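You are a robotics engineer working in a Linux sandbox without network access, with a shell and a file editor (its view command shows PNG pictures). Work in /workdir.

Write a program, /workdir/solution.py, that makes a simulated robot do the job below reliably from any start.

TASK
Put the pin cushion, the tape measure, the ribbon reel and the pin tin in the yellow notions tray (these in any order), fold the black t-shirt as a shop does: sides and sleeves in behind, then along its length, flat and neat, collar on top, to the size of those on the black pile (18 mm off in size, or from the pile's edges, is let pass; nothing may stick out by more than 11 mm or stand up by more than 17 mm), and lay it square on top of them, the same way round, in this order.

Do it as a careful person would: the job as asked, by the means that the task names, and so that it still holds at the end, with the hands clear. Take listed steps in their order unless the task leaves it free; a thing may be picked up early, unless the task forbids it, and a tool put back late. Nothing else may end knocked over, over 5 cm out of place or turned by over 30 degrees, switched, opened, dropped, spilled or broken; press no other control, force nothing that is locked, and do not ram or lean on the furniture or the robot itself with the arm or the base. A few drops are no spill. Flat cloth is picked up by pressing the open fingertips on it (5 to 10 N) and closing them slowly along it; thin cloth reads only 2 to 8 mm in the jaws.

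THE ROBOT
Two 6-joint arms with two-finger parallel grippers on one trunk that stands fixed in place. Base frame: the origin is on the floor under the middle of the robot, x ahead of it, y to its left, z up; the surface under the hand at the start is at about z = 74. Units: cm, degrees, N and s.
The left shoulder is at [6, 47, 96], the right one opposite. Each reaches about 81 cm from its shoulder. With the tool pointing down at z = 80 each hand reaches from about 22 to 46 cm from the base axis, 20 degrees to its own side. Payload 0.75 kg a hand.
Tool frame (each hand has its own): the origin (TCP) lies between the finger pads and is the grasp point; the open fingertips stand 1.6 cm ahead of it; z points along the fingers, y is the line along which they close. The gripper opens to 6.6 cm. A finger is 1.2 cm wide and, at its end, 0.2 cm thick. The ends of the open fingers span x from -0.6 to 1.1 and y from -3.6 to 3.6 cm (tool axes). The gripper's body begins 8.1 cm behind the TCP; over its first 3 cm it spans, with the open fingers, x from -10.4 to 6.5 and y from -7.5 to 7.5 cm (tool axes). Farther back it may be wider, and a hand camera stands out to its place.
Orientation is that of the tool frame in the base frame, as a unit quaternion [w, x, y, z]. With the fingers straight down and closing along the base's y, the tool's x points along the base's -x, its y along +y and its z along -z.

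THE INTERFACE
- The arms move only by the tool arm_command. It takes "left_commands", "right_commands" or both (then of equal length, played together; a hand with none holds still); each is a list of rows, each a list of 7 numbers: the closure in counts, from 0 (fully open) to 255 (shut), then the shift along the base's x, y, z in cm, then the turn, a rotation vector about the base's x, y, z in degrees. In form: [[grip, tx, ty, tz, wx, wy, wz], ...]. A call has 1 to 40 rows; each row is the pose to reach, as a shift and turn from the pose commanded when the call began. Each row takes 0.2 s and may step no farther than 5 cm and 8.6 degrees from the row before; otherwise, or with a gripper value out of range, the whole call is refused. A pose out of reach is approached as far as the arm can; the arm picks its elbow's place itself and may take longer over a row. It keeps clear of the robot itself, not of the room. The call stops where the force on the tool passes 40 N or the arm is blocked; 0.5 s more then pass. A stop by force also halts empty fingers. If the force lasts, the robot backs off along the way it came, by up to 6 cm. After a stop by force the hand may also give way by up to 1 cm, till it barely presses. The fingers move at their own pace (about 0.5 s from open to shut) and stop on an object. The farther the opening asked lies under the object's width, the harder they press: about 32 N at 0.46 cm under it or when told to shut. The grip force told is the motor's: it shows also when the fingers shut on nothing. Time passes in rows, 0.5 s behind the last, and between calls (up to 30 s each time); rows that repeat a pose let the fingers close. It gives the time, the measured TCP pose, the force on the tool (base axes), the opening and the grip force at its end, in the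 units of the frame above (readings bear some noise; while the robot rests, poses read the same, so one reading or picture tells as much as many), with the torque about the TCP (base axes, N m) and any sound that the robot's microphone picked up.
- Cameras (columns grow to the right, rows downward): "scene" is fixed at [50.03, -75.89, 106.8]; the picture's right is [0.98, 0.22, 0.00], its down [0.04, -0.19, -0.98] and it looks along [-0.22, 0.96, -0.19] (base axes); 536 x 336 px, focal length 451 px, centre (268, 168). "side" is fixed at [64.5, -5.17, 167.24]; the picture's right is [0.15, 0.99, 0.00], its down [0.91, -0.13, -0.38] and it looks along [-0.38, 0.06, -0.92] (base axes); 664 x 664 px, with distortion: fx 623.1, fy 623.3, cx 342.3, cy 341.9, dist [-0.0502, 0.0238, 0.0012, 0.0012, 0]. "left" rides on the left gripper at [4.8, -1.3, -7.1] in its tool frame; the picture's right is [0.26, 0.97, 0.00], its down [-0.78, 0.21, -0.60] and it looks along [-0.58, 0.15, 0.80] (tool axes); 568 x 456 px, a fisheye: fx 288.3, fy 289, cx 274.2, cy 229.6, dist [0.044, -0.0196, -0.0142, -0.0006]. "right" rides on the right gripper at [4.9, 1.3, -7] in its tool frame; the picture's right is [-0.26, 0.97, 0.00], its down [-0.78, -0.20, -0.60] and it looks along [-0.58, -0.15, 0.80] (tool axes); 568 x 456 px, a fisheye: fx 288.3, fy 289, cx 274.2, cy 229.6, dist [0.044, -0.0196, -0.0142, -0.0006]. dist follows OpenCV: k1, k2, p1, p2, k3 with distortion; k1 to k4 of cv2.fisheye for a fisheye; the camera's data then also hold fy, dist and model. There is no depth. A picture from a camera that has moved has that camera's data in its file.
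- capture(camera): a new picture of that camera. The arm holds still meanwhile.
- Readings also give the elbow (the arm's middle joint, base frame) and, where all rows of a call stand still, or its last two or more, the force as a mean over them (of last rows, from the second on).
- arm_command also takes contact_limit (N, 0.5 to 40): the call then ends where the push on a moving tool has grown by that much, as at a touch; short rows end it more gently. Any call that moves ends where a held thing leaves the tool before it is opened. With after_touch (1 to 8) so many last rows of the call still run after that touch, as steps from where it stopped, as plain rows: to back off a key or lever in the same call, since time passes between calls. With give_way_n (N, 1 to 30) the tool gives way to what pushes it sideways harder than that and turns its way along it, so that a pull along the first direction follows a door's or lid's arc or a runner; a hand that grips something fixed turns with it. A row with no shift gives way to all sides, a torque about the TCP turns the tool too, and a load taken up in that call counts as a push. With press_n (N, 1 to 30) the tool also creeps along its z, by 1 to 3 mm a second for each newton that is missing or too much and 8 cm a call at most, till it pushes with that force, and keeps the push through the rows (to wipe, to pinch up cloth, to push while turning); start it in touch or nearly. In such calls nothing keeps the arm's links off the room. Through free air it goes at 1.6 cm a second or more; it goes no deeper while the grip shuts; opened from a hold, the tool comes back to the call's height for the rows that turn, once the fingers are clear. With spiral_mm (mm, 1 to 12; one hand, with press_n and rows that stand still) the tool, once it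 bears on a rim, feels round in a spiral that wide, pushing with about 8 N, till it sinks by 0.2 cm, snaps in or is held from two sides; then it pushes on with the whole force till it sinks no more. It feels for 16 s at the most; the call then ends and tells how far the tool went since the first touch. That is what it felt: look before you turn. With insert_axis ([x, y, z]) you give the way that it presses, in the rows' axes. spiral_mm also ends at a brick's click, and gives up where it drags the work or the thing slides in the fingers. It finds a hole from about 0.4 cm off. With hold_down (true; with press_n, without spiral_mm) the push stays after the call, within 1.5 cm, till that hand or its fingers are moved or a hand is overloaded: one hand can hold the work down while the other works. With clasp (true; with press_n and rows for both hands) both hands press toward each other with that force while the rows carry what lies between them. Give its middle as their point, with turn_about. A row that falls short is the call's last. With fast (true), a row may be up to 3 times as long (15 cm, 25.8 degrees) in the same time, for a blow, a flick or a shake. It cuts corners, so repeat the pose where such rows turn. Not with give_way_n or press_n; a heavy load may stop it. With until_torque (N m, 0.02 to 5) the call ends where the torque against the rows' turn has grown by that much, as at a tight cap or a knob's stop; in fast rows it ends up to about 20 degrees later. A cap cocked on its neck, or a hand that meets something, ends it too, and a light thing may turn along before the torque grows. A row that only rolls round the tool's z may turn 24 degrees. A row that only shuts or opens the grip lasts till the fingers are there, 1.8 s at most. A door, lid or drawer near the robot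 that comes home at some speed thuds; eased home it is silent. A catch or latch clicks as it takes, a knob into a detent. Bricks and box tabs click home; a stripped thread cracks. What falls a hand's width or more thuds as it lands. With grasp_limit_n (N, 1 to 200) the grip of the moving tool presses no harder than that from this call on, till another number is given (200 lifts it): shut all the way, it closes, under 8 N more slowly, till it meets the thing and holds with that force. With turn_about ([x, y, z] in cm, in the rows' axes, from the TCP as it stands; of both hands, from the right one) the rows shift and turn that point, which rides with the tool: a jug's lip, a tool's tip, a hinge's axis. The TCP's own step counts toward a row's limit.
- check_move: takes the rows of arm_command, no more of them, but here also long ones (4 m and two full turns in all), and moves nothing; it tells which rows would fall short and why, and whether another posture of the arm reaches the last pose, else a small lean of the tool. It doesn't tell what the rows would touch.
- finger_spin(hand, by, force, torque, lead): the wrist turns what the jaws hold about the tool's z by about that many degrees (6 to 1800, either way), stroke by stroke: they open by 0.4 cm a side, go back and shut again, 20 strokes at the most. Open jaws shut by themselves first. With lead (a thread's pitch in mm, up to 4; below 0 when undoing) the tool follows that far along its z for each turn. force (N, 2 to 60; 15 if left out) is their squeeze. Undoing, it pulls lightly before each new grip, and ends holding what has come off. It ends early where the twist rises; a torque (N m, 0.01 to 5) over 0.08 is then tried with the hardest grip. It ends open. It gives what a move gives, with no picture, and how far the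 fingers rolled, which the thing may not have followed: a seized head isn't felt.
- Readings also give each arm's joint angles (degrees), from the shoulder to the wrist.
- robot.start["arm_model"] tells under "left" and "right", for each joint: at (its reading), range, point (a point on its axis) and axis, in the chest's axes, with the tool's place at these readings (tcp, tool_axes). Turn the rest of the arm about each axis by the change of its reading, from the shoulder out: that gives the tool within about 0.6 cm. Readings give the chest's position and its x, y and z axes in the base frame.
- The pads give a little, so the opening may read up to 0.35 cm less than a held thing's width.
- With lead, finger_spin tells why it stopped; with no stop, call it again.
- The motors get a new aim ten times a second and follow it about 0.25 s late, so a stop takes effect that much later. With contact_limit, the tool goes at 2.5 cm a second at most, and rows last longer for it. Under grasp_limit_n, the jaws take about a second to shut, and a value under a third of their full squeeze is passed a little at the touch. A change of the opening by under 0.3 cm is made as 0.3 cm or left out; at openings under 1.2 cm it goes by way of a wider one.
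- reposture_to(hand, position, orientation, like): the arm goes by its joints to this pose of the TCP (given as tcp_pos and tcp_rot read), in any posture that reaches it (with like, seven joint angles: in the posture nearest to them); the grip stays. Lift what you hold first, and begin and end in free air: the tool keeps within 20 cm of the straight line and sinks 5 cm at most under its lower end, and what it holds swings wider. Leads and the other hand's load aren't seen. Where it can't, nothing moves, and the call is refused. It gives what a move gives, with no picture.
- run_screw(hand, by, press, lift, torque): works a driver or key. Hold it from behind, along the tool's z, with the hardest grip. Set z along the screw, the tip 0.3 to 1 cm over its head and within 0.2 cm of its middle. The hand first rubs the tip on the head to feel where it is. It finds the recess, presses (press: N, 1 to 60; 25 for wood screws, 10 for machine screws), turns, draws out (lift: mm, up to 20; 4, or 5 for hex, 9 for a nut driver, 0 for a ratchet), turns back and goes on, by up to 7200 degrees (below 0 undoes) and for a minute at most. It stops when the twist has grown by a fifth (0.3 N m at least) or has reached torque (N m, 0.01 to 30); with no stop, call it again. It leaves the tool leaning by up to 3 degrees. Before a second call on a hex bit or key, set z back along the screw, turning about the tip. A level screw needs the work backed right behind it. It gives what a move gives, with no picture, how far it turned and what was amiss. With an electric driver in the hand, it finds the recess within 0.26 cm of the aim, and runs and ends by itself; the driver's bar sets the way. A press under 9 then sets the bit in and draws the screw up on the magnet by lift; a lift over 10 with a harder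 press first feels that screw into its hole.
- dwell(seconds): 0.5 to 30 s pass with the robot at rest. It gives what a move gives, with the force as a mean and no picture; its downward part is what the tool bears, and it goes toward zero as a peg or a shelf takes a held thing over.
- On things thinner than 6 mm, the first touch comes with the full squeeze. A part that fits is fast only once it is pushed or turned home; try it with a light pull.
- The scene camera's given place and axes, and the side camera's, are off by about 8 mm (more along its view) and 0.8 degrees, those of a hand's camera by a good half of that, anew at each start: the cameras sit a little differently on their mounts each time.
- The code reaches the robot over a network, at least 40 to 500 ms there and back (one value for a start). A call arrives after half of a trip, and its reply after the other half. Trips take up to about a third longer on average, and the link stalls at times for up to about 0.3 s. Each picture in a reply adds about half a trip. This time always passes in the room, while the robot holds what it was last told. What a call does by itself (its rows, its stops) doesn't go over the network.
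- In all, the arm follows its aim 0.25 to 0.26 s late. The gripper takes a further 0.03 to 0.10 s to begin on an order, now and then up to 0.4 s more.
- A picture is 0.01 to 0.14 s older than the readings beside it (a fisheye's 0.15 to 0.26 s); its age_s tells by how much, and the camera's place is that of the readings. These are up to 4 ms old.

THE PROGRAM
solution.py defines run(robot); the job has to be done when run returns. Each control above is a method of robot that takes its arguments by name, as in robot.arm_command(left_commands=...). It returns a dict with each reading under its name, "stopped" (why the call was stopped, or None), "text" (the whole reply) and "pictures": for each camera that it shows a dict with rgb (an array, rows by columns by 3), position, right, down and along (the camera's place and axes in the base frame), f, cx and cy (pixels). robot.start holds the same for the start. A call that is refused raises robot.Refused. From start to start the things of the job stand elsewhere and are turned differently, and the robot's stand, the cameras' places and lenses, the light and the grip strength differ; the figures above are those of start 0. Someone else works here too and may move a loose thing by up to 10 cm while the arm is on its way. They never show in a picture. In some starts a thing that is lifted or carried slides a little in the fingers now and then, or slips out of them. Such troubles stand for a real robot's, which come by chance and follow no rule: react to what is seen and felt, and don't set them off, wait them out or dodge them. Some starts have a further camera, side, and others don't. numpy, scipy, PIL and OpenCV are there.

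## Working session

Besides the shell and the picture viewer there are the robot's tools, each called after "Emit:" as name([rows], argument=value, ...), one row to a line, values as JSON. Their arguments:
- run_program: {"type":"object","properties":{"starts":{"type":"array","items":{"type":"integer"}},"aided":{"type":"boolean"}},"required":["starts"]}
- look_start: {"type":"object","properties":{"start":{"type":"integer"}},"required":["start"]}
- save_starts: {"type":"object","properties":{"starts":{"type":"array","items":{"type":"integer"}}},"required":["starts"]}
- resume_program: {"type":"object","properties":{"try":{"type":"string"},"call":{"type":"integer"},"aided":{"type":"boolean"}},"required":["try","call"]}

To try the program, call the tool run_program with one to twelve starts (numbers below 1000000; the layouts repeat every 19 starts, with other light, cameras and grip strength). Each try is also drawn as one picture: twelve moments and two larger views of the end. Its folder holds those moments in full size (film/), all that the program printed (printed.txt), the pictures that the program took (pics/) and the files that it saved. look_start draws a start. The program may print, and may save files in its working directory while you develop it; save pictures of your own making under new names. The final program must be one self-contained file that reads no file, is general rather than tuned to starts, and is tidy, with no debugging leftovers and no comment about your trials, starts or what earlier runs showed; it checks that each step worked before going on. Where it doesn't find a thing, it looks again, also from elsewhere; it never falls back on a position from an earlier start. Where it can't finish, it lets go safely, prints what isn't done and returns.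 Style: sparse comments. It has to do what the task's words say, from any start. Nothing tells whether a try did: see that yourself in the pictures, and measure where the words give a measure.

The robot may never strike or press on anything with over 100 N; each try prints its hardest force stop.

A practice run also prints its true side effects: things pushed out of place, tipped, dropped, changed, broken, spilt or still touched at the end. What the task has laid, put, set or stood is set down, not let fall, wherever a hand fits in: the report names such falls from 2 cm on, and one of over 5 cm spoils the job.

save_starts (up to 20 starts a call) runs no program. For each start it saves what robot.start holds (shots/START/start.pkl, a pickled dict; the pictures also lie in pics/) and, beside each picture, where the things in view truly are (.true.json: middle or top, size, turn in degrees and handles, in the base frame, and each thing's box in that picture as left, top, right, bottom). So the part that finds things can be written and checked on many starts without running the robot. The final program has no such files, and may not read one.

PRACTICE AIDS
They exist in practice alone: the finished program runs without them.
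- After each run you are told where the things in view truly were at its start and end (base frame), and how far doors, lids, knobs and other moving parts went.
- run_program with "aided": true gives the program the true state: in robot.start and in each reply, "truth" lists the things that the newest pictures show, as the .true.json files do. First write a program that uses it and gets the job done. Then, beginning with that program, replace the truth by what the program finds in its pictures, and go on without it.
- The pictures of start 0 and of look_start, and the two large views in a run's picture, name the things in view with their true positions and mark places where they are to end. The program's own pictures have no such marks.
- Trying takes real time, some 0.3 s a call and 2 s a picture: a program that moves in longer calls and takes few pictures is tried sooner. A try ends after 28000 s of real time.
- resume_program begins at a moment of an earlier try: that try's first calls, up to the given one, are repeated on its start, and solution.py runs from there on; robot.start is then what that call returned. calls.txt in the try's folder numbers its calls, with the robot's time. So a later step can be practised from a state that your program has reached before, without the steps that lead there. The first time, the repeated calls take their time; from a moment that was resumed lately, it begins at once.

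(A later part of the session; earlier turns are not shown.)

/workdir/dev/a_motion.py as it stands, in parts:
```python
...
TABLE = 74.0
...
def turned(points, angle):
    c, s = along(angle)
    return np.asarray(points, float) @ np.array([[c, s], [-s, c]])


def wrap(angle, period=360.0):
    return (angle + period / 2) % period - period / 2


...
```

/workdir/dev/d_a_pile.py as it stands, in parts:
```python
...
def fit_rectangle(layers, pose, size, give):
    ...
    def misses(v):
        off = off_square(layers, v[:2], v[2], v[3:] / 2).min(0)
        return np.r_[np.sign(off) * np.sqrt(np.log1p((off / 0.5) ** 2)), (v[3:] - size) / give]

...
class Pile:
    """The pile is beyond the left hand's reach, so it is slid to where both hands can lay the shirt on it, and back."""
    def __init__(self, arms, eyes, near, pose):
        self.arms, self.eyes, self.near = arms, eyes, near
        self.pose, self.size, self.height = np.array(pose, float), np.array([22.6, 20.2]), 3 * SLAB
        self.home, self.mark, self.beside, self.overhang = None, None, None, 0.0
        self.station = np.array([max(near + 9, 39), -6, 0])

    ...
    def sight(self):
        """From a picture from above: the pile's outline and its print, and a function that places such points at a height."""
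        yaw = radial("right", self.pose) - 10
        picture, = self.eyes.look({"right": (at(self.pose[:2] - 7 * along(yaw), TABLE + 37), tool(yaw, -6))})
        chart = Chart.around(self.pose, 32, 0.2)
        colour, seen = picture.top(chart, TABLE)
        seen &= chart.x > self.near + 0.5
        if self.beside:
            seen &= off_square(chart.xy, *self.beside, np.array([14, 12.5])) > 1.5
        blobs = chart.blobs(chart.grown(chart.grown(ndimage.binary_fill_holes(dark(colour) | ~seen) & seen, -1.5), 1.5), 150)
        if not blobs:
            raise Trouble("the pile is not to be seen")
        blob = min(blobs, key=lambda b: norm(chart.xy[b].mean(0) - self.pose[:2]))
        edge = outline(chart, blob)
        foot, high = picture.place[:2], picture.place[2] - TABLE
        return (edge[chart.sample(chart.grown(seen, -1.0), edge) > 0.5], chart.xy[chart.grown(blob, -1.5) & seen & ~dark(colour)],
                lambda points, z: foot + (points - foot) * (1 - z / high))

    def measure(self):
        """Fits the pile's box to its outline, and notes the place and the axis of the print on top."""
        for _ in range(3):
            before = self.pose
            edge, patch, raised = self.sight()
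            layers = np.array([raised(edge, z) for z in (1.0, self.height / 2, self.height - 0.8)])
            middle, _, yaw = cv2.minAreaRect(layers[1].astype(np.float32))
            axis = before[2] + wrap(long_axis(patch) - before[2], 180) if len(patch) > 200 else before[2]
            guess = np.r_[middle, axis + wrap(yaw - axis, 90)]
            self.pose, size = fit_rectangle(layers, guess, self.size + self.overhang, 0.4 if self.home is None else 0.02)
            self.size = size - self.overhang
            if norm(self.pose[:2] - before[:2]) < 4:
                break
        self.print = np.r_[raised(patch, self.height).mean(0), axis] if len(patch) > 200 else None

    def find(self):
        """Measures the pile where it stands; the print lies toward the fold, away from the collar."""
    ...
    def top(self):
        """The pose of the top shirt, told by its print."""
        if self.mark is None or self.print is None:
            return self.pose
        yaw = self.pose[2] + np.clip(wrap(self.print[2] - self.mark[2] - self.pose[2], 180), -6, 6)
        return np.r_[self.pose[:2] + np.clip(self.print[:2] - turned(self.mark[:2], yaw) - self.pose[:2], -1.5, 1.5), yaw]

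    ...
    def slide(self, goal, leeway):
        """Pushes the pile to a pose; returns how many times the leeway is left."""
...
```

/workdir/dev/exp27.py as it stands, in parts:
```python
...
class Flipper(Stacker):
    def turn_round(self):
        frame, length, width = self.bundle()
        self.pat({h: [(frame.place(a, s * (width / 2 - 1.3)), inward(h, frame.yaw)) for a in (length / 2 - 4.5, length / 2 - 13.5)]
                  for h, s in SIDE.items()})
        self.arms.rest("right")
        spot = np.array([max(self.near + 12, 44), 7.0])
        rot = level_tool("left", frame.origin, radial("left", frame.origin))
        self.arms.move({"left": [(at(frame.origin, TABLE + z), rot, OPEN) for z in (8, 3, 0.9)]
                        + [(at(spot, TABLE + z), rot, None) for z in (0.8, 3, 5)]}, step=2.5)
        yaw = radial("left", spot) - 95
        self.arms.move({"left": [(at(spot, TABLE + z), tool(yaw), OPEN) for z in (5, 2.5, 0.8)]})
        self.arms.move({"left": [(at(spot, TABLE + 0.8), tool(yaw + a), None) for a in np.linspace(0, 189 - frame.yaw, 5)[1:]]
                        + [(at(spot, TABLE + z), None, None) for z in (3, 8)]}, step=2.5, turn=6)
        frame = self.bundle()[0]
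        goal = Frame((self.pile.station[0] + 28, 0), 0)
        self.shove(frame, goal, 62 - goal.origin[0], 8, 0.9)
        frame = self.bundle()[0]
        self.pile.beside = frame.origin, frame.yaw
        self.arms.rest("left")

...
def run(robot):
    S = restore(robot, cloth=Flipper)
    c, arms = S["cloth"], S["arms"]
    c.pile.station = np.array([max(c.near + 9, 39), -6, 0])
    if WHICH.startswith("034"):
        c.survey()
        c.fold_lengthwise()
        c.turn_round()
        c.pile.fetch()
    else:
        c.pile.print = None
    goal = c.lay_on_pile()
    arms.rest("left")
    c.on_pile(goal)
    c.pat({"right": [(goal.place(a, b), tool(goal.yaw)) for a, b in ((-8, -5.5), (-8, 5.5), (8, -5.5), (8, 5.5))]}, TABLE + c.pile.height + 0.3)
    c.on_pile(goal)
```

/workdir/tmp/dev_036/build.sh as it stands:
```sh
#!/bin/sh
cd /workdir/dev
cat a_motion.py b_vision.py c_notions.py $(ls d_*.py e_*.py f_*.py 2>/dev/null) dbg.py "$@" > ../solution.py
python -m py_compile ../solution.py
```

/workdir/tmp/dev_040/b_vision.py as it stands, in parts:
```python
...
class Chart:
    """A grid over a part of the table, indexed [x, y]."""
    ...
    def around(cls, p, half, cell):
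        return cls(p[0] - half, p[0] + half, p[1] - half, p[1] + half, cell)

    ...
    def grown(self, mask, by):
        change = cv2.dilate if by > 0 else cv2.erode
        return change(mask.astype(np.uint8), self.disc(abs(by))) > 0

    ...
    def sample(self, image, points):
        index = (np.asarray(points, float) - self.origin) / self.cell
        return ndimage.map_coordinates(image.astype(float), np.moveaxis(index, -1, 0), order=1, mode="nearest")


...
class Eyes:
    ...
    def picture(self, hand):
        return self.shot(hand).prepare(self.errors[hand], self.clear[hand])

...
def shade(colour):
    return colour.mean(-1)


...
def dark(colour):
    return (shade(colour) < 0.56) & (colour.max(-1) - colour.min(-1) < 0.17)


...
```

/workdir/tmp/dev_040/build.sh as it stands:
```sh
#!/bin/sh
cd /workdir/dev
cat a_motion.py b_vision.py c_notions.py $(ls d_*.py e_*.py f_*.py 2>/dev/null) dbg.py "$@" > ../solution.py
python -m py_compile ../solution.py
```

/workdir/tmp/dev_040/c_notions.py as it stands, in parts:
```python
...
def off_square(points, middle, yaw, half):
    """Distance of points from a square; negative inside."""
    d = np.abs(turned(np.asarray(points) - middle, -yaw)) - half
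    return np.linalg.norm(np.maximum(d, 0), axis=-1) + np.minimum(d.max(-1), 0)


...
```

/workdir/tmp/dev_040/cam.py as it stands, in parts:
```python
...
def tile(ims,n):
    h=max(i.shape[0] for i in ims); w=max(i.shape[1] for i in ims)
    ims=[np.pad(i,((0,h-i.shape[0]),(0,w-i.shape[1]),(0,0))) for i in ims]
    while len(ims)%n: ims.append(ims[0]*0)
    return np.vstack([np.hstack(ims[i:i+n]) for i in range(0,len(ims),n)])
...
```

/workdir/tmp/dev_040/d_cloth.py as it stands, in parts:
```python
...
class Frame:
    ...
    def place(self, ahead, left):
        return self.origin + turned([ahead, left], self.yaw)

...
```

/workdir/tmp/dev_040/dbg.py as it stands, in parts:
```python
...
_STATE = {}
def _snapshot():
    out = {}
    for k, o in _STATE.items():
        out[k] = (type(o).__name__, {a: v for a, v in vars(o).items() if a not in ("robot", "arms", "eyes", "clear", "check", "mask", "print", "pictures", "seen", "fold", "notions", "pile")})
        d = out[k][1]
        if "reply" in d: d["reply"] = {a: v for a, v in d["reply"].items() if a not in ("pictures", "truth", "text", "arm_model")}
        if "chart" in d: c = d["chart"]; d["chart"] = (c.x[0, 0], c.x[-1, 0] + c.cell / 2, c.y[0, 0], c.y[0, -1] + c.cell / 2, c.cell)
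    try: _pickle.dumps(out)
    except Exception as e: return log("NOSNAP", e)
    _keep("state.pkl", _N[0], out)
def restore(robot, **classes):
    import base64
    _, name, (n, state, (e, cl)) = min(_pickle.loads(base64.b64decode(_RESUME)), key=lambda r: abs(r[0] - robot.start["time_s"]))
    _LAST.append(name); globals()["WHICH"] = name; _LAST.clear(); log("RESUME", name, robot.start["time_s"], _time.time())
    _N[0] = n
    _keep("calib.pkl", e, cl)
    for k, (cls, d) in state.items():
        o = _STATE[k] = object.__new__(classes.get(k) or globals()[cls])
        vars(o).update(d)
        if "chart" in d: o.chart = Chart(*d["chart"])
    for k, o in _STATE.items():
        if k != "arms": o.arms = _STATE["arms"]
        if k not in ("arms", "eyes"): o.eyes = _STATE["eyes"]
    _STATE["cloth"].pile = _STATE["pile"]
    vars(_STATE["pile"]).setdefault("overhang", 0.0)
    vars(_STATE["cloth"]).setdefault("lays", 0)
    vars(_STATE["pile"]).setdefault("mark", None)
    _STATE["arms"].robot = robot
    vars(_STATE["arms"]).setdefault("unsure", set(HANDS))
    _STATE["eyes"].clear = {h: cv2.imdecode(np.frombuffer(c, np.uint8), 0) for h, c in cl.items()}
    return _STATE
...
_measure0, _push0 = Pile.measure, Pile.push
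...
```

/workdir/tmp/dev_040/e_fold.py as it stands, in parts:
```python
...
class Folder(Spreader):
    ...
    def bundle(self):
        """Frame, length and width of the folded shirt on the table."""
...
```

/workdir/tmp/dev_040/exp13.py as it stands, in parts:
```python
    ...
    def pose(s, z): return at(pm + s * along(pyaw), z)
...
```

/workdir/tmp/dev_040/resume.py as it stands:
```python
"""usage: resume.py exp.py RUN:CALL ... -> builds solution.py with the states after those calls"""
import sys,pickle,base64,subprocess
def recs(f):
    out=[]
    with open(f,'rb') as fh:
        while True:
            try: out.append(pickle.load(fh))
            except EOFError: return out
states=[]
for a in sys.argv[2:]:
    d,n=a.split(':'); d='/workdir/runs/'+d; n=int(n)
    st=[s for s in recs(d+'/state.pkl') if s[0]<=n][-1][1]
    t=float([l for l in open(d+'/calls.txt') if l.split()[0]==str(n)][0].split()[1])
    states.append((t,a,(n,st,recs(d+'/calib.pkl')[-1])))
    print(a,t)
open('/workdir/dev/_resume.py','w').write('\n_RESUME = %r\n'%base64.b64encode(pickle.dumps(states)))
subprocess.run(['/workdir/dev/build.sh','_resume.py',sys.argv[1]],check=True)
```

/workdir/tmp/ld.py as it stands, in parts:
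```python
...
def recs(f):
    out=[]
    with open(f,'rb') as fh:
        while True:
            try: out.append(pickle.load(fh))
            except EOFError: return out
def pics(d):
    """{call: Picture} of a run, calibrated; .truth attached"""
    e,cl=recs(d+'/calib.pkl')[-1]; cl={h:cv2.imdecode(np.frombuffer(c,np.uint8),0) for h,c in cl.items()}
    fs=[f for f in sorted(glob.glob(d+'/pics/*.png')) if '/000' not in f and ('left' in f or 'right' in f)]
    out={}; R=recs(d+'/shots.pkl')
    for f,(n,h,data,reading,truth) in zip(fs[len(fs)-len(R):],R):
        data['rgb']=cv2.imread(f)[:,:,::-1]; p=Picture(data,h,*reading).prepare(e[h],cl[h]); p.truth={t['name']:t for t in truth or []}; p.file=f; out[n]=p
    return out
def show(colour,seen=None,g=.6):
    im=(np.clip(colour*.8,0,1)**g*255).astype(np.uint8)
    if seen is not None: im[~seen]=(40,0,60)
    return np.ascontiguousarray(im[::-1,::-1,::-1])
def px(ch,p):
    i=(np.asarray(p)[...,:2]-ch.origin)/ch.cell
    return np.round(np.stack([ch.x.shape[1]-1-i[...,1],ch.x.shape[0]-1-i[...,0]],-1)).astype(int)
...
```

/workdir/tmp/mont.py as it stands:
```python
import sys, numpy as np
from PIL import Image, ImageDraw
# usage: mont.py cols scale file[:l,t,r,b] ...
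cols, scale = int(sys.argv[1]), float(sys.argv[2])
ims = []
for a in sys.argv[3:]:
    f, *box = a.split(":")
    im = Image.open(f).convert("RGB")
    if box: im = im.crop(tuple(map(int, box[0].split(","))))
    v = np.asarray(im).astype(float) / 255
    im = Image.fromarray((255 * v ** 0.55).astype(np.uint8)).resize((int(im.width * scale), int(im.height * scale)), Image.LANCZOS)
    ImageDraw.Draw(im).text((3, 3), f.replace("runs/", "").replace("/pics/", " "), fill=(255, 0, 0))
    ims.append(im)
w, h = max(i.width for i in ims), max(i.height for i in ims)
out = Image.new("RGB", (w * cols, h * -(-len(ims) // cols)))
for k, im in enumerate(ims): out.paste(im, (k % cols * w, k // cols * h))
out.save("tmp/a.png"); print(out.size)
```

View /workdir/runs/041_start4/film.png

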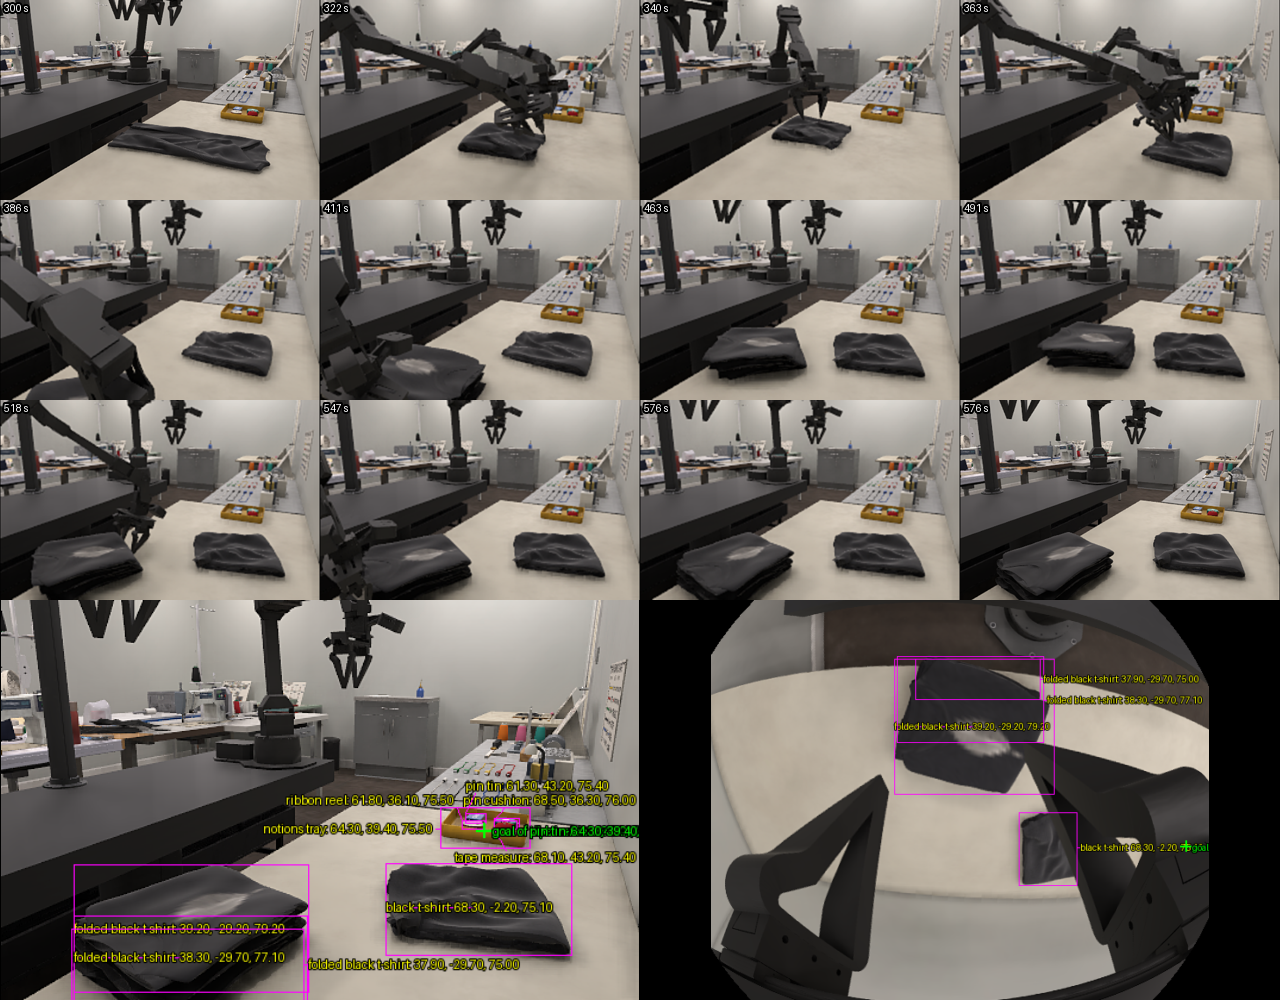

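```bash
cd /workdir/runs/041_start4/pics; python ../../../tmp/mont.py 2 1.0 253_right.png 259_right.png 281_right.png 239_side.png:150,60,600,420; grep -nE "^\[ *(57|58|59|60)[0-9]\]" ../log.txt | cut -c1-200
```

```text
64:[ 570] #213 t=405.5 r 16 to [36.3, -34.5, 111.0] tilt 6 err [0.1, 0.1, 0.1] F [-3, -1, -3] w 6.6   
65:[ 571] #214 pic right {'own_corners': [[54.3, 5.4, 74.6], [54.1, -5.4, 74.3], [66.8, 2.0, 75.4], [66.1, -4.6, 75.2]], 'neck': [55.2, -1.1, 74.2], 'lies_open': 0.28, 'top_z': 78.4}
66:[ 571] PILE [44.67, -33.36, 1.98] [22.07, 19.81] [42.59, -45.06, 75.28, 93.18, 6.6] [[45.0, -34.0, 4.0], [44.3, -33.9, 3.0]]
67:[ 573] PUSH [1.0, 2.3, 14.0, 14.0] expect [41.23, -19.79, -1.52]
68:[ 580] #215 t=411.0 r 17 to [47.5, -47.4, 74.5] tilt 16 err [0.4, 0.1, 0.2] F [1, 0, 1] w 6.6   
69:[ 599] #216 t=415.6 r 20 to [43.2, -30.9, 74.5] tilt 16 err [1.3, -0.5, 1.1] F [2, -4, 6] w 6.6   
70:[ 601] #217 t=417.1 r 5 to [43.2, -33.4, 91.0] tilt 16 err [0.2, 0.2, 0.1] F [0, 0, -3] w 6.6   
71:[ 605] #218 t=419.9 r 11 to [35.0, -23.0, 111.0] tilt 5 err [0.3, 0.1, -0.2] F [-3, -3, -3] w 6.6   
72:[ 607] #219 pic right {'own_corners': [[54.3, 5.4, 74.6], [54.1, -5.4, 74.3], [66.8, 2.0, 75.4], [66.1, -4.6, 75.2]], 'neck': [55.2, -1.1, 74.2], 'lies_open': 0.28, 'top_z': 78.4}
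73:[ 607] PILE [44.23, -19.65, 84.88] [22.07, 19.83] [44.53, -31.48, 75.61, 88.48, 6.6] [[44.0, -22.3, -2.0], [43.4, -21.5, -2.0], [43.2, -21.0, -4.0]]
74:[ 607] PUSH [0.0, -6.9, 14.0, 6.0] expect [44.96, -13.77, 52.98]Traceback (most recent call last):
  File "/workdir/runs/041_start4/pics/../../../tmp/mont.py", line 17, in <module>
    out.save("tmp/a.png"); print(out.size)
    ~~~~~~~~^^^^^^^^^^^^^
    fp = builtins.open(filename, "w+b")
FileNotFoundError: [Errno 2] No such file or directory: 'tmp/a.png'
```

View /workdir/tmp/a.png

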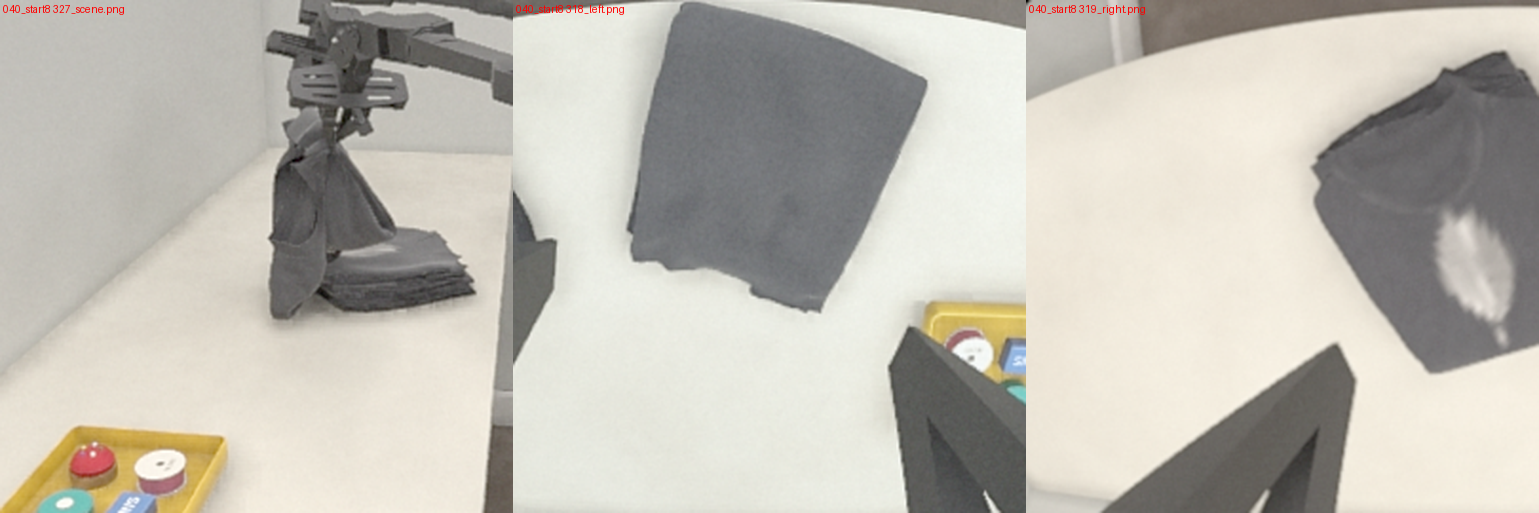

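```bash
cd /workdir; P=runs/041_start4/pics; python tmp/mont.py 2 1.0 $P/253_right.png $P/259_right.png $P/281_right.png $P/239_side.png:150,60,600,420
```

```text
(1136, 912)
```

View /workdir/tmp/a.png

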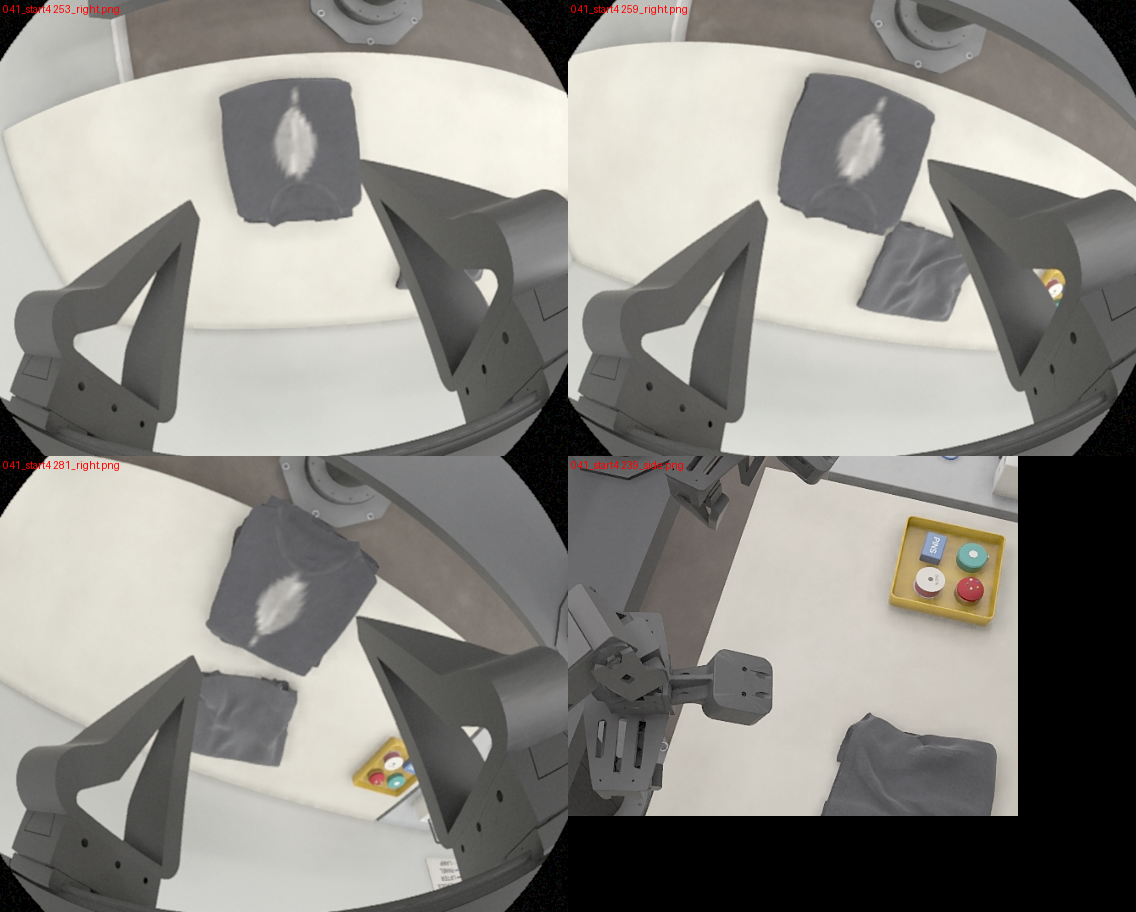

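```bash
cd /workdir; cat tmp/ld.py tmp/pl.py; cat tmp/v.py; cat runs/041_start4/calls.txt | sed -n '1,3p;205,225p' | cut -c1-100
```

```text
import sys,glob,pickle,time,os
exec(open('solution.py').read())
log=print; _keep=lambda *a:0
sys.path.insert(0,'dev')
from cam import tile,gam
def recs(f):
    out=[]
    with open(f,'rb') as fh:
        while True:
            try: out.append(pickle.load(fh))
            except EOFError: return out
def pics(d):
    """{call: Picture} of a run, calibrated; .truth attached"""
    e,cl=recs(d+'/calib.pkl')[-1]; cl={h:cv2.imdecode(np.frombuffer(c,np.uint8),0) for h,c in cl.items()}
    fs=[f for f in sorted(glob.glob(d+'/pics/*.png')) if '/000' not in f and ('left' in f or 'right' in f)]
    out={}; R=recs(d+'/shots.pkl')
    for f,(n,h,data,reading,truth) in zip(fs[len(fs)-len(R):],R):
        data['rgb']=cv2.imread(f)[:,:,::-1]; p=Picture(data,h,*reading).prepare(e[h],cl[h]); p.truth={t['name']:t for t in truth or []}; p.file=f; out[n]=p
    return out
def show(colour,seen=None,g=.6):
    im=(np.clip(colour*.8,0,1)**g*255).astype(np.uint8)
    if seen is not None: im[~seen]=(40,0,60)
    return np.ascontiguousarray(im[::-1,::-1,::-1])
def px(ch,p):
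    i=(np.asarray(p)[...,:2]-ch.origin)/ch.cell
    return np.round(np.stack([ch.x.shape[1]-1-i[...,1],ch.x.shape[0]-1-i[...,0]],-1)).astype(int)
def grid(im,ch,step=10):
    for x in range(-100,100,step):
        for y in range(-100,100,step): cv2.drawMarker(im,tuple(px(ch,(x,y)).tolist()),(0,0,255),cv2.MARKER_CROSS,3)
        cv2.putText(im,str(x),(0,int(px(ch,(x,0))[1])),0,.35,(0,0,255)); cv2.putText(im,str(x),(int(px(ch,(0,x))[0])-6,9),0,.35,(0,0,255))
    return im
import re,sys,ast,numpy as np
for r in sys.argv[1:]:
    print('==',r); mv=[]
    for l in open(f'runs/{r}/log.txt'):
        if ' PUSH ' in l:
            a=ast.literal_eval(l.split('PUSH ')[1].split(' expect')[0]); mv=[]; push=a; exp=ast.literal_eval(l.split('expect ')[1])
        elif 'tilt' in l:
            m=re.search(r't=\S+ (\w) \d+ to (\[.*?\]) tilt (\d+) err (\[.*?\]) F (\[.*?\])',l); mv.append((m[1],int(m[3]),ast.literal_eval(m[4])[2],'STOP' if 'stopped' in l else 'NOK' if 'NOTOK' in l else ''))
        elif ' PILE ' in l:
            v=ast.literal_eval('['+re.sub(r'\] \[','], [',l.split('PILE ')[1].strip())+']')
            T=np.array(v[3]); p=np.array(v[0])
            ex=np.array(exp)-p if 'exp' in dir() else 0*p; rel='x%.0f,%.0f,%.0f | '%(ex[0],ex[1],(ex[2]+180)%360-180)+' '.join('%.1f,%.1f,%d'%(*(t-T[-1])[:2],((t-T[-1])[2]+180)%360-180) for t in T[:-1]) if len(T) else ''
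            print(('f%d %5.2f %3d %4.1f '%tuple(push) if 'push' in dir() and push else '')+''.join('%s%d/%.1f%s '%m for m in mv[:2]),'| %.0f %.0f %.0f'%tuple(p),'e',('%.1f,%.1f,%d'%(*(p-T[-1])[:2],((p-T[-1])[2]+180)%360-180) if len(T) else ''),'|',rel,('gap %.1f dh %d op %.1f'%(((T[0][:2]-v[2][:2])@[np.cos(np.radians(v[2][3])),np.sin(np.radians(v[2][3]))])-(12.2,10.75)[int(round((v[2][3]-T[0][2])/90))%2],(T[0][2]-v[2][3]+45)%90-45,v[2][4]) if len(v[2])>3 and len(T) else ''))
            push=None; mv=[]
        elif 'THERE' in l or 'BACK' in l: print(l[7:].strip())
"""v.py N run... : last N side orthos (N<0: first) of each run"""
exec(open('tmp/ld.py').read())
import cam
rows=[]
n=int(sys.argv[1]); cols=int(os.environ.get('C',4))
for d in sys.argv[2:]:
    fs=[f for f in sorted(glob.glob('runs/'+d+'/pics/*.png')) if '/000' not in f and ('side' in f or 'scene' in f)]
    fs=fs[-n:] if n>0 else fs[:-n]
    for f in fs:
        if 'side' in f: rows.append(gam(cam.ortho(cam.load(f),74,16,80,-46,46,.27),.55))
        else: rows.append(gam(cv2.resize(cv2.imread(f)[:,30:512],(341,238)),.55))
rows=[cv2.resize(r,(341,238)) for r in rows]
cv2.imwrite('tmp/a.png',tile(rows,cols))
1 3.4 s arm_command
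2 3.5 s capture
3 3.6 s capture
205 379.4 s arm_command
206 385.6 s arm_command
207 387.1 s arm_command
208 389.7 s arm_command
209 389.8 s capture
210 395.6 s arm_command
211 400.2 s arm_command
212 401.7 s arm_command
213 405.5 s arm_command
214 405.6 s capture
215 411.0 s arm_command
216 415.6 s arm_command
217 417.1 s arm_command
218 419.9 s arm_command
219 420.0 s capture
220 423.9 s arm_command
221 428.5 s arm_command
222 430.1 s arm_command
223 432.3 s arm_command
224 432.3 s capture
225 437.7 s arm_command
```

```bash
cd /workdir; cat > tmp/pm.py <<'EOF'
"""pm.py run : replays Pile.measure on the stored pictures, from the true pose"""
exec(open('tmp/ld.py').read())
d='runs/'+sys.argv[1]; P=pics(d); states=dict(recs(d+'/state.pkl'))
ims=[]
for n,p in P.items():
    T=sorted([t for t in recs(d+'/shots.pkl') if t[0]==n][0][4],key=lambda t:t.get('centre',[0]*3)[2])
    T=[t['centre'][:2]+[t['yaw']+90] for t in T if 'folded' in t['name']]
    if p.hand!='right' or not T or (n-1) in P: continue
    s=states[max(k for k in states if k<=n)]['pile'][1]
    pile=object.__new__(Pile); vars(pile).update(s); pile.eyes=type('E',(),{'look':lambda self,a:[p]})()
    pile.pose=np.array(T[0],float)+[1,-1,8]
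    e,patch,_=pile.sight(); _measure0(pile)
    print(n,pile.pose.round(1),'err',wrap(pile.pose-T[-1]).round(1),'top err',wrap(pile.top()-T[-1]).round(1),len(T),len(e),len(patch))
    ch=Chart.around(pile.pose,24,.2); im=show(*p.top(ch,TABLE))
    for q in px(ch,e): cv2.circle(im,tuple(q.tolist()),0,(0,0,255))
    for q in px(ch,patch): cv2.circle(im,tuple(q.tolist()),0,(0,255,0))
    ims.append(im)
cv2.imwrite('tmp/a.png',tile(ims[:int(os.environ.get('N',10))],5))
EOF
python tmp/pm.py 041_start4
```

```text
204 [ 55.1 -57.6 -12.3] err [ 0.9  1.  -0.3] top err [ 0.9  1.  -0.3] 2 391 903
209 [ 51.3 -44.4  40.8] err [ 0.8  0.7 -0.2] top err [ 0.9  0.8 -0.2] 1 331 998
214 [ 44.7 -33.3   1.8] err [ 0.4  0.6 -1.2] top err [ 0.6  0.1 -1.6] 2 378 1239
219 [ 44.2 -19.6  84.9] err [ 1.   1.4 88.9] top err [-0.3  2.9 82.9] 3 324 1368
224 [ 45.2 -15.4 -32.2] err [-0.2  0.2 -1.2] top err [-0.3  0.2 -5.3] 3 273 1213
229 [ 50.6 -27.7 -98.4] err [0.4 1.3 3.6] top err [ 0.3  1.1 -0.4] 3 394 1039
234 [ 38.1 -19.8 210.8] err [0.1 0.7 3.8] top err [0.6 1.5 9.8] 2 202 1337
239 [37.  -6.2 81.2] err [ -0.5   0.5 -97.8] top err [  1.    2.  -91.8] 3 166 1405
245 [ 39.5 -14.7 192.5] err [0.1 0.8 3.5] top err [0.2 1.2 9.5] 2 187 1226
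250 [ 42.9 -21.7 217.5] err [0.2 0.9 1.5] top err [-0.   1.3 -2.1] 2 263 1218
255 [ 35.6 -29.1 235.2] err [0.4 0.7 3.2] top err [ 0.1  1.  -1. ] 3 231 1185
260 [ 37.8 -30.7 232.2] err [0.1 0.7 3.2] top err [-0.   1.2 -2.4] 3 237 1222
265 [ 39.2 -29.2 239. ] err [0.3 0.6 2. ] top err [-0.   1.  -1.9] 3 268 1222
270 [ 37.2 -32.5 245.2] err [0.4 0.7 1.2] top err [-0.   1.  -1.5] 3 264 1226
275 [ 39.6 -28.6 256.5] err [0.4 0.6 0.5] top err [-0.1  0.8 -1. ] 3 299 1221
```

View /workdir/tmp/a.png

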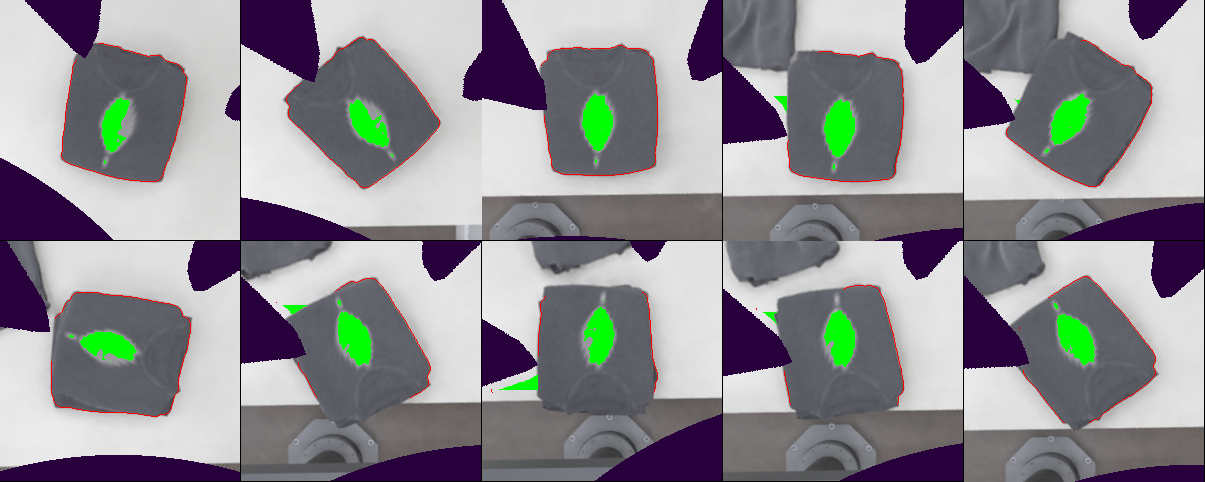

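```bash
cd /workdir; python - <<'EOF'
p='dev/d_a_pile.py'; s=open(p).read()
s=s.replace('''        if self.beside:
            seen &= off_square(chart.xy, *self.beside, np.array([14, 12.5])) > 1.5
        blobs = chart.blobs(chart.grown(chart.grown(ndimage.binary_fill_holes(dark(colour) | ~seen) & seen, -1.5), 1.5), 150)
''','''        if self.beside:
            seen &= off_square(chart.xy, *self.beside) > 0.6
        solid = ndimage.binary_fill_holes(chart.grown(chart.grown(dark(colour) & seen, 0.8), -0.8))
        blobs = chart.blobs(chart.grown(chart.grown(solid, -1.5), 1.5), 150)
''')
s=s.replace('''        foot, high = picture.place[:2], picture.place[2] - TABLE
        return (edge[chart.sample(chart.grown(seen, -1.0), edge) > 0.5], chart.xy[chart.grown(blob, -1.5) & seen & ~dark(colour)],
''','''        bright = chart.grown(blob, -1.0) & seen & (shade(colour) > 1.25 * np.median(shade(colour)[blob]))
        patches = chart.blobs(chart.grown(chart.grown(bright, -0.6), 0.6), 15)
        foot, high = picture.place[:2], picture.place[2] - TABLE
        return (edge[chart.sample(chart.grown(seen, -0.8), edge) > 0.5], chart.xy[patches[0]] if patches else [],
''')
s=s.replace("len(patch) > 200","len(patch)")
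s=s.replace('''        return np.r_[np.sign(off) * np.sqrt(np.log1p((off / 0.5) ** 2)), (v[3:] - size) / give]''','''        return np.r_[np.sign(off) * np.sqrt(np.log1p((off / 0.5) ** 2)), (v[:2] - pose[:2]), (v[3:] - size) / give]''')
s=s.replace('''            guess = np.r_[middle, axis + wrap(yaw - axis, 90)]
''','''            self.print = np.r_[raised(patch, self.height).mean(0), axis] if len(patch) else None
            guess = np.r_[middle, axis + wrap(yaw - axis, 90)] if self.top() is self.pose else self.top()
''')
s=s.replace('''                break
        self.print = np.r_[raised(patch, self.height).mean(0), axis] if len(patch) else None
''','''                break
''')
s=s.replace('''        yaw = self.pose[2] + np.clip(wrap(self.print[2] - self.mark[2] - self.pose[2], 180), -6, 6)
        return np.r_[self.pose[:2] + np.clip(self.print[:2] - turned(self.mark[:2], yaw) - self.pose[:2], -1.5, 1.5), yaw]''','''        yaw = self.pose[2] + wrap(self.print[2] - self.mark[2] - self.pose[2], 180)
        return np.r_[self.print[:2] - turned(self.mark[:2], yaw), yaw]''')
open(p,'w').write(s)
p='dev/exp27.py'; s=open(p).read()
s=s.replace('''        frame = self.bundle()[0]
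        self.pile.beside = frame.origin, frame.yaw
''','''        frame, *size = self.bundle()
        self.pile.beside = frame.origin, frame.yaw, np.array(size) / 2
''')
open(p,'w').write(s)
p='tmp/pm.py'; s=open(p).read()
s=s.replace("    pile.pose=np.array(T[0],float)+[1,-1,8]\n","    pile.pose=np.array(T[0],float)+[1,-1,8]\n    if pile.beside and len(pile.beside)==2: pile.beside=(*pile.beside,np.array([12.5,10.6]))\n    if not ims: pile.mark=None; pile.find(); MARK=pile.mark; print(MARK)\n    pile.mark=MARK\n")
s=s.replace("for q in px(ch,patch):","for q in px(ch,np.reshape(patch,(-1,2))):")
s=s.replace("ims=[]\n","ims=[]; Pile.measure=_measure0\n")
open(p,'w').write(s)
EOF
dev/build.sh exp27.py; N=5 python tmp/pm.py 036_start8 2>&1 | tail -22;  python tmp/pm.py 041_start4
```

```text
[-2.31875892  0.64740813 -4.17630165]
209 [ 58.  -60.4 -17.4] err [-0.7 -0.7 -1.4] top err [-0.7 -0.7 -1.1] 3 417 1739
214 [ 55.9 -45.6  11.7] err [-0.5 -0.9 -2.3] top err [-0.3 -0.8 -1.1] 3 372 1743
219 [ 58.1 -36.1 -46.9] err [-0.7 -0.9 -1.9] top err [-0.3 -0.9  1.3] 3 359 1707
224 [ 56.3 -27.9 -89.5] err [-0.8 -0.7 -1.5] top err [-0.5 -0.5 -0.5] 3 442 1827
229 [ 56.2 -22.5 253.2] err [-0.8 -0.8 -0.8] top err [-0.4 -0.5 -1. ] 3 430 1814
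234 [ 46.3 -13.1 191.6] err [-0.3 -0.6 -1.4] top err [-0.  -0.4 -1.6] 3 420 1821
239 [ 47.2 -16.9 207. ] err [-0.4 -0.7 -0. ] top err [-0.  -0.4 -1.5] 3 376 1805
244 [ 45.7 -15.1 210.3] err [-0.8 -1.   2.3] top err [-0.  -0.4 -1.8] 3 368 1814
257 [ 45.1 -18.3 215.8] err [-1.4 -4.2  7.8] top err [-4.2 -3.5  2.7] 3 375 1708
263 [ 47.2 -17.2 206.7] err [ 0.7 -3.1 -1.3] top err [-4.4 -3.5  3.8] 3 373 1626
268 [ 45.3 -18.2 216.8] err [-1.2 -4.1  8.8] top err [-4.1 -3.3  2.7] 3 374 1612
273 [ 45.4 -18.2 216.7] err [-1.1 -4.1  8.7] top err [-3.9 -3.2  2.9] 3 376 1603
280 [ 44.7 -15.5 208.3] err [-1.8 -1.4  0.3] top err [-4.4 -3.4  3.6] 3 375 1607
285 [ 51.6 -22.6 261.1] err [-0.8 -2.4  4.1] top err [-0.5 -6.   7.5] 3 457 1684
290 [ 58.  -44.9 -51.6] err [ 0.3 -0.8 -2.6] top err [ 0.3 -0.8 -2.6] 3 479 0
292 [ 58.  -45.2 -49.4] err [ 0.3 -1.1 -0.4] top err [ 4.3 -4.7  7.2] 3 425 1759
297 [ 60.9 -48.4 -33. ] err [-0.1 -1.2  2. ] top err [ 5.1 -3.5  7.1] 3 439 1765
302 [ 58.4 -60.5  -5.1] err [-0.4 -1.6  7.9] top err [ 6.1 -1.7  2.9] 3 458 1711
307 [ 57.6 -63.2 -10.9] err [-0.6 -1.9  8.1] top err [ 5.9 -2.6  3.1] 3 453 1709
312 [ 58.2 -61.7 -19.5] err [-0.3 -1.3  2.5] top err [ 5.8 -2.9  3. ] 3 437 1716
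317 [ 58.5 -60.7 -18.9] err [-0.1 -0.9  0.1] top err [ 5.9 -2.6  3. ] 3 443 1731
[-2.41275791  0.63744242 -4.00707953]
204 [ 55.1 -57.6 -12.5] err [ 0.9  1.  -0.5] top err [ 0.9  1.  -0.5] 2 395 1739
209 [ 51.3 -44.4  41. ] err [ 0.8  0.7 -0. ] top err [1.1 1.1 0.2] 1 333 1679
214 [ 44.7 -33.3   1.7] err [ 0.4  0.6 -1.3] top err [0.8 0.6 0.6] 2 380 1690
219 [ 43.3 -20.6  -3.3] err [0.1 0.4 0.7] top err [0.2 0.5 0.8] 3 385 1765
224 [ 45.3 -15.3 -32.5] err [-0.1  0.3 -1.5] top err [0.1 0.6 0.6] 3 316 1771
229 [ 50.6 -27.5 -97.9] err [0.4 1.5 4.1] top err [0.4 1.1 0.2] 3 430 1749
234 [ 38.5 -19.5 209.4] err [0.5 1.  2.4] top err [ 0.3  0.9 -0.5] 2 249 1781
239 [ 38.1  -5.9 180.4] err [0.6 0.8 1.4] top err [ 0.2  0.9 -1.5] 3 293 1751
245 [ 39.8 -14.7 190.6] err [0.4 0.8 1.6] top err [ 0.2  0.8 -0.9] 2 246 1744
250 [ 43.  -21.6 216.9] err [0.3 1.  0.9] top err [ 0.2  1.  -0.7] 2 290 1778
255 [ 35.6 -29.1 235.1] err [0.4 0.7 3.1] top err [ 0.4  0.9 -0.1] 3 236 1766
260 [ 37.8 -30.8 232.6] err [0.1 0.6 3.6] top err [ 0.3  0.9 -0.8] 3 243 1779
265 [ 39.2 -29.2 239. ] err [0.3 0.6 2. ] top err [ 0.3  0.9 -0.5] 3 273 1780
270 [ 37.2 -32.5 245.2] err [0.4 0.7 1.2] top err [ 0.3  0.8 -0.1] 3 268 1767
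275 [ 39.6 -28.6 256.4] err [0.4 0.6 0.4] top err [ 0.2  0.7 -0. ] 3 304 1752
```

View /workdir/tmp/a.png

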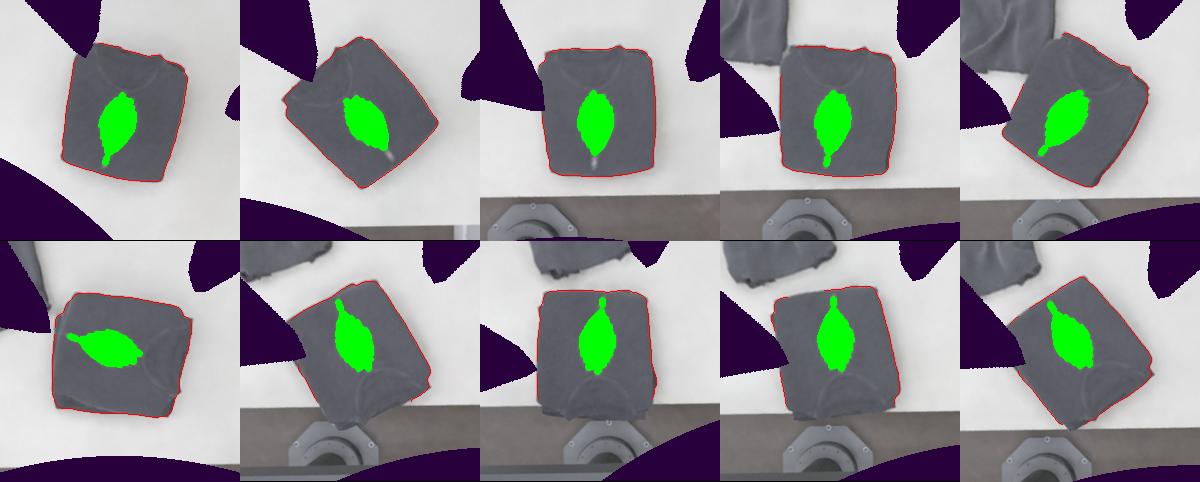

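```bash
cd /workdir; python - <<'EOF'
p='dev/exp27.py'; s=open(p).read()
s=s.replace('''    else:
        c.pile.print = None
''','''    elif WHICH == "041_start4:213":
        c.pile.beside = (*c.pile.beside, np.array([12.5, 10.6]))
        c.pile.mark = np.array([-2.4, 0.64, -4.1])
        c.pile.measure()
        c.pile.slide(c.pile.station, np.array([2, 4, 8]))
''')
open(p,'w').write(s)
p='dev/dbg.py'; s=open(p).read()
s=s.replace('''("robot", "arms", "eyes", "clear", "check", "mask", "print", "pictures", "seen", "fold", "notions", "pile")}''','''("robot", "arms", "eyes", "clear", "check", "mask", "pictures", "seen", "fold", "notions", "pile") and (a, k) != ("print", "cloth")}''')
s=s.replace('''    vars(_STATE["pile"]).setdefault("mark", None)
''','''    vars(_STATE["pile"]).setdefault("mark", None)
    vars(_STATE["pile"]).setdefault("print", None)
''')
open(p,'w').write(s)
p='dev/d_a_pile.py'; s=open(p).read()
s=s.replace("self.home, self.mark, self.beside, self.overhang = None, None, None, 0.0","self.home, self.print, self.mark, self.beside, self.overhang = None, None, None, None, 0.0")
open(p,'w').write(s)
EOF
python dev/resume.py exp27.py 041_start4:213
```

```text
041_start4:213 405.5
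```

Emit:
resume_program(try="041_start4", call=213, aided=true)

```text
start 4: the program ran to its end; ended at 495 s after 49 calls; force stops 0; side effects: fold pile was pushed out of place; picture: runs/042_start4/film.png
truly, at the start (base frame, cm): pin cushion middle [43.3, 22.3, 75.6], turned -124.0 degrees; yellow notions tray top [62.5, 7.5, 74.4], turned 89.0 degrees; tape measure middle [36.3, 7.7, 75.0], turned -33.0 degrees; ribbon reel middle [34.8, 20.1, 75.1], turned -114.0 degrees; pin tin middle [47.8, 2.2, 75.0], turned -110.0 degrees; black t-shirt middle [52.1, -31.8, 77.0], its own corners (two of the hem, then the upper outer ends) [[44.0, -32.1, 74.2], [51.8, -34.9, 74.4], [53.3, -40.4, 74.1], [44.2, -24.8, 74.1]], the middle of its top edge [62.3, -31.4, 74.9], 18% lying open; notions tray middle [62.5, 7.5, 75.5], turned -91.0 degrees
truly, at the end (base frame, cm): pin cushion middle [68.5, 36.3, 76.0], turned -99.0 degrees; yellow notions tray top [64.3, 39.4, 74.4], turned 91.0 degrees; tape measure middle [68.1, 43.2, 75.4], turned 16.0 degrees; ribbon reel middle [61.8, 36.1, 75.5], turned -82.0 degrees; pin tin middle [61.3, 43.2, 75.4], turned -94.0 degrees; black t-shirt middle [33.1, -8.6, 79.9], its own corners (two of the hem, then the upper outer ends) [[43.6, -2.6, 81.2], [45.1, -12.9, 84.6], [34.3, -5.0, 84.5], [23.7, -5.5, 63.3]], the middle of its top edge [34.2, -18.0, 82.5], 29% lying open; folded black t-shirt middle [38.1, -5.8, 79.2], turned -96.0 degrees; folded black t-shirt middle [38.7, -6.6, 77.1], turned -93.0 degrees; folded black t-shirt middle [39.2, -6.8, 75.0], turned -94.0 degrees; notions tray middle [64.3, 39.4, 75.5], turned -89.0 degrees
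```

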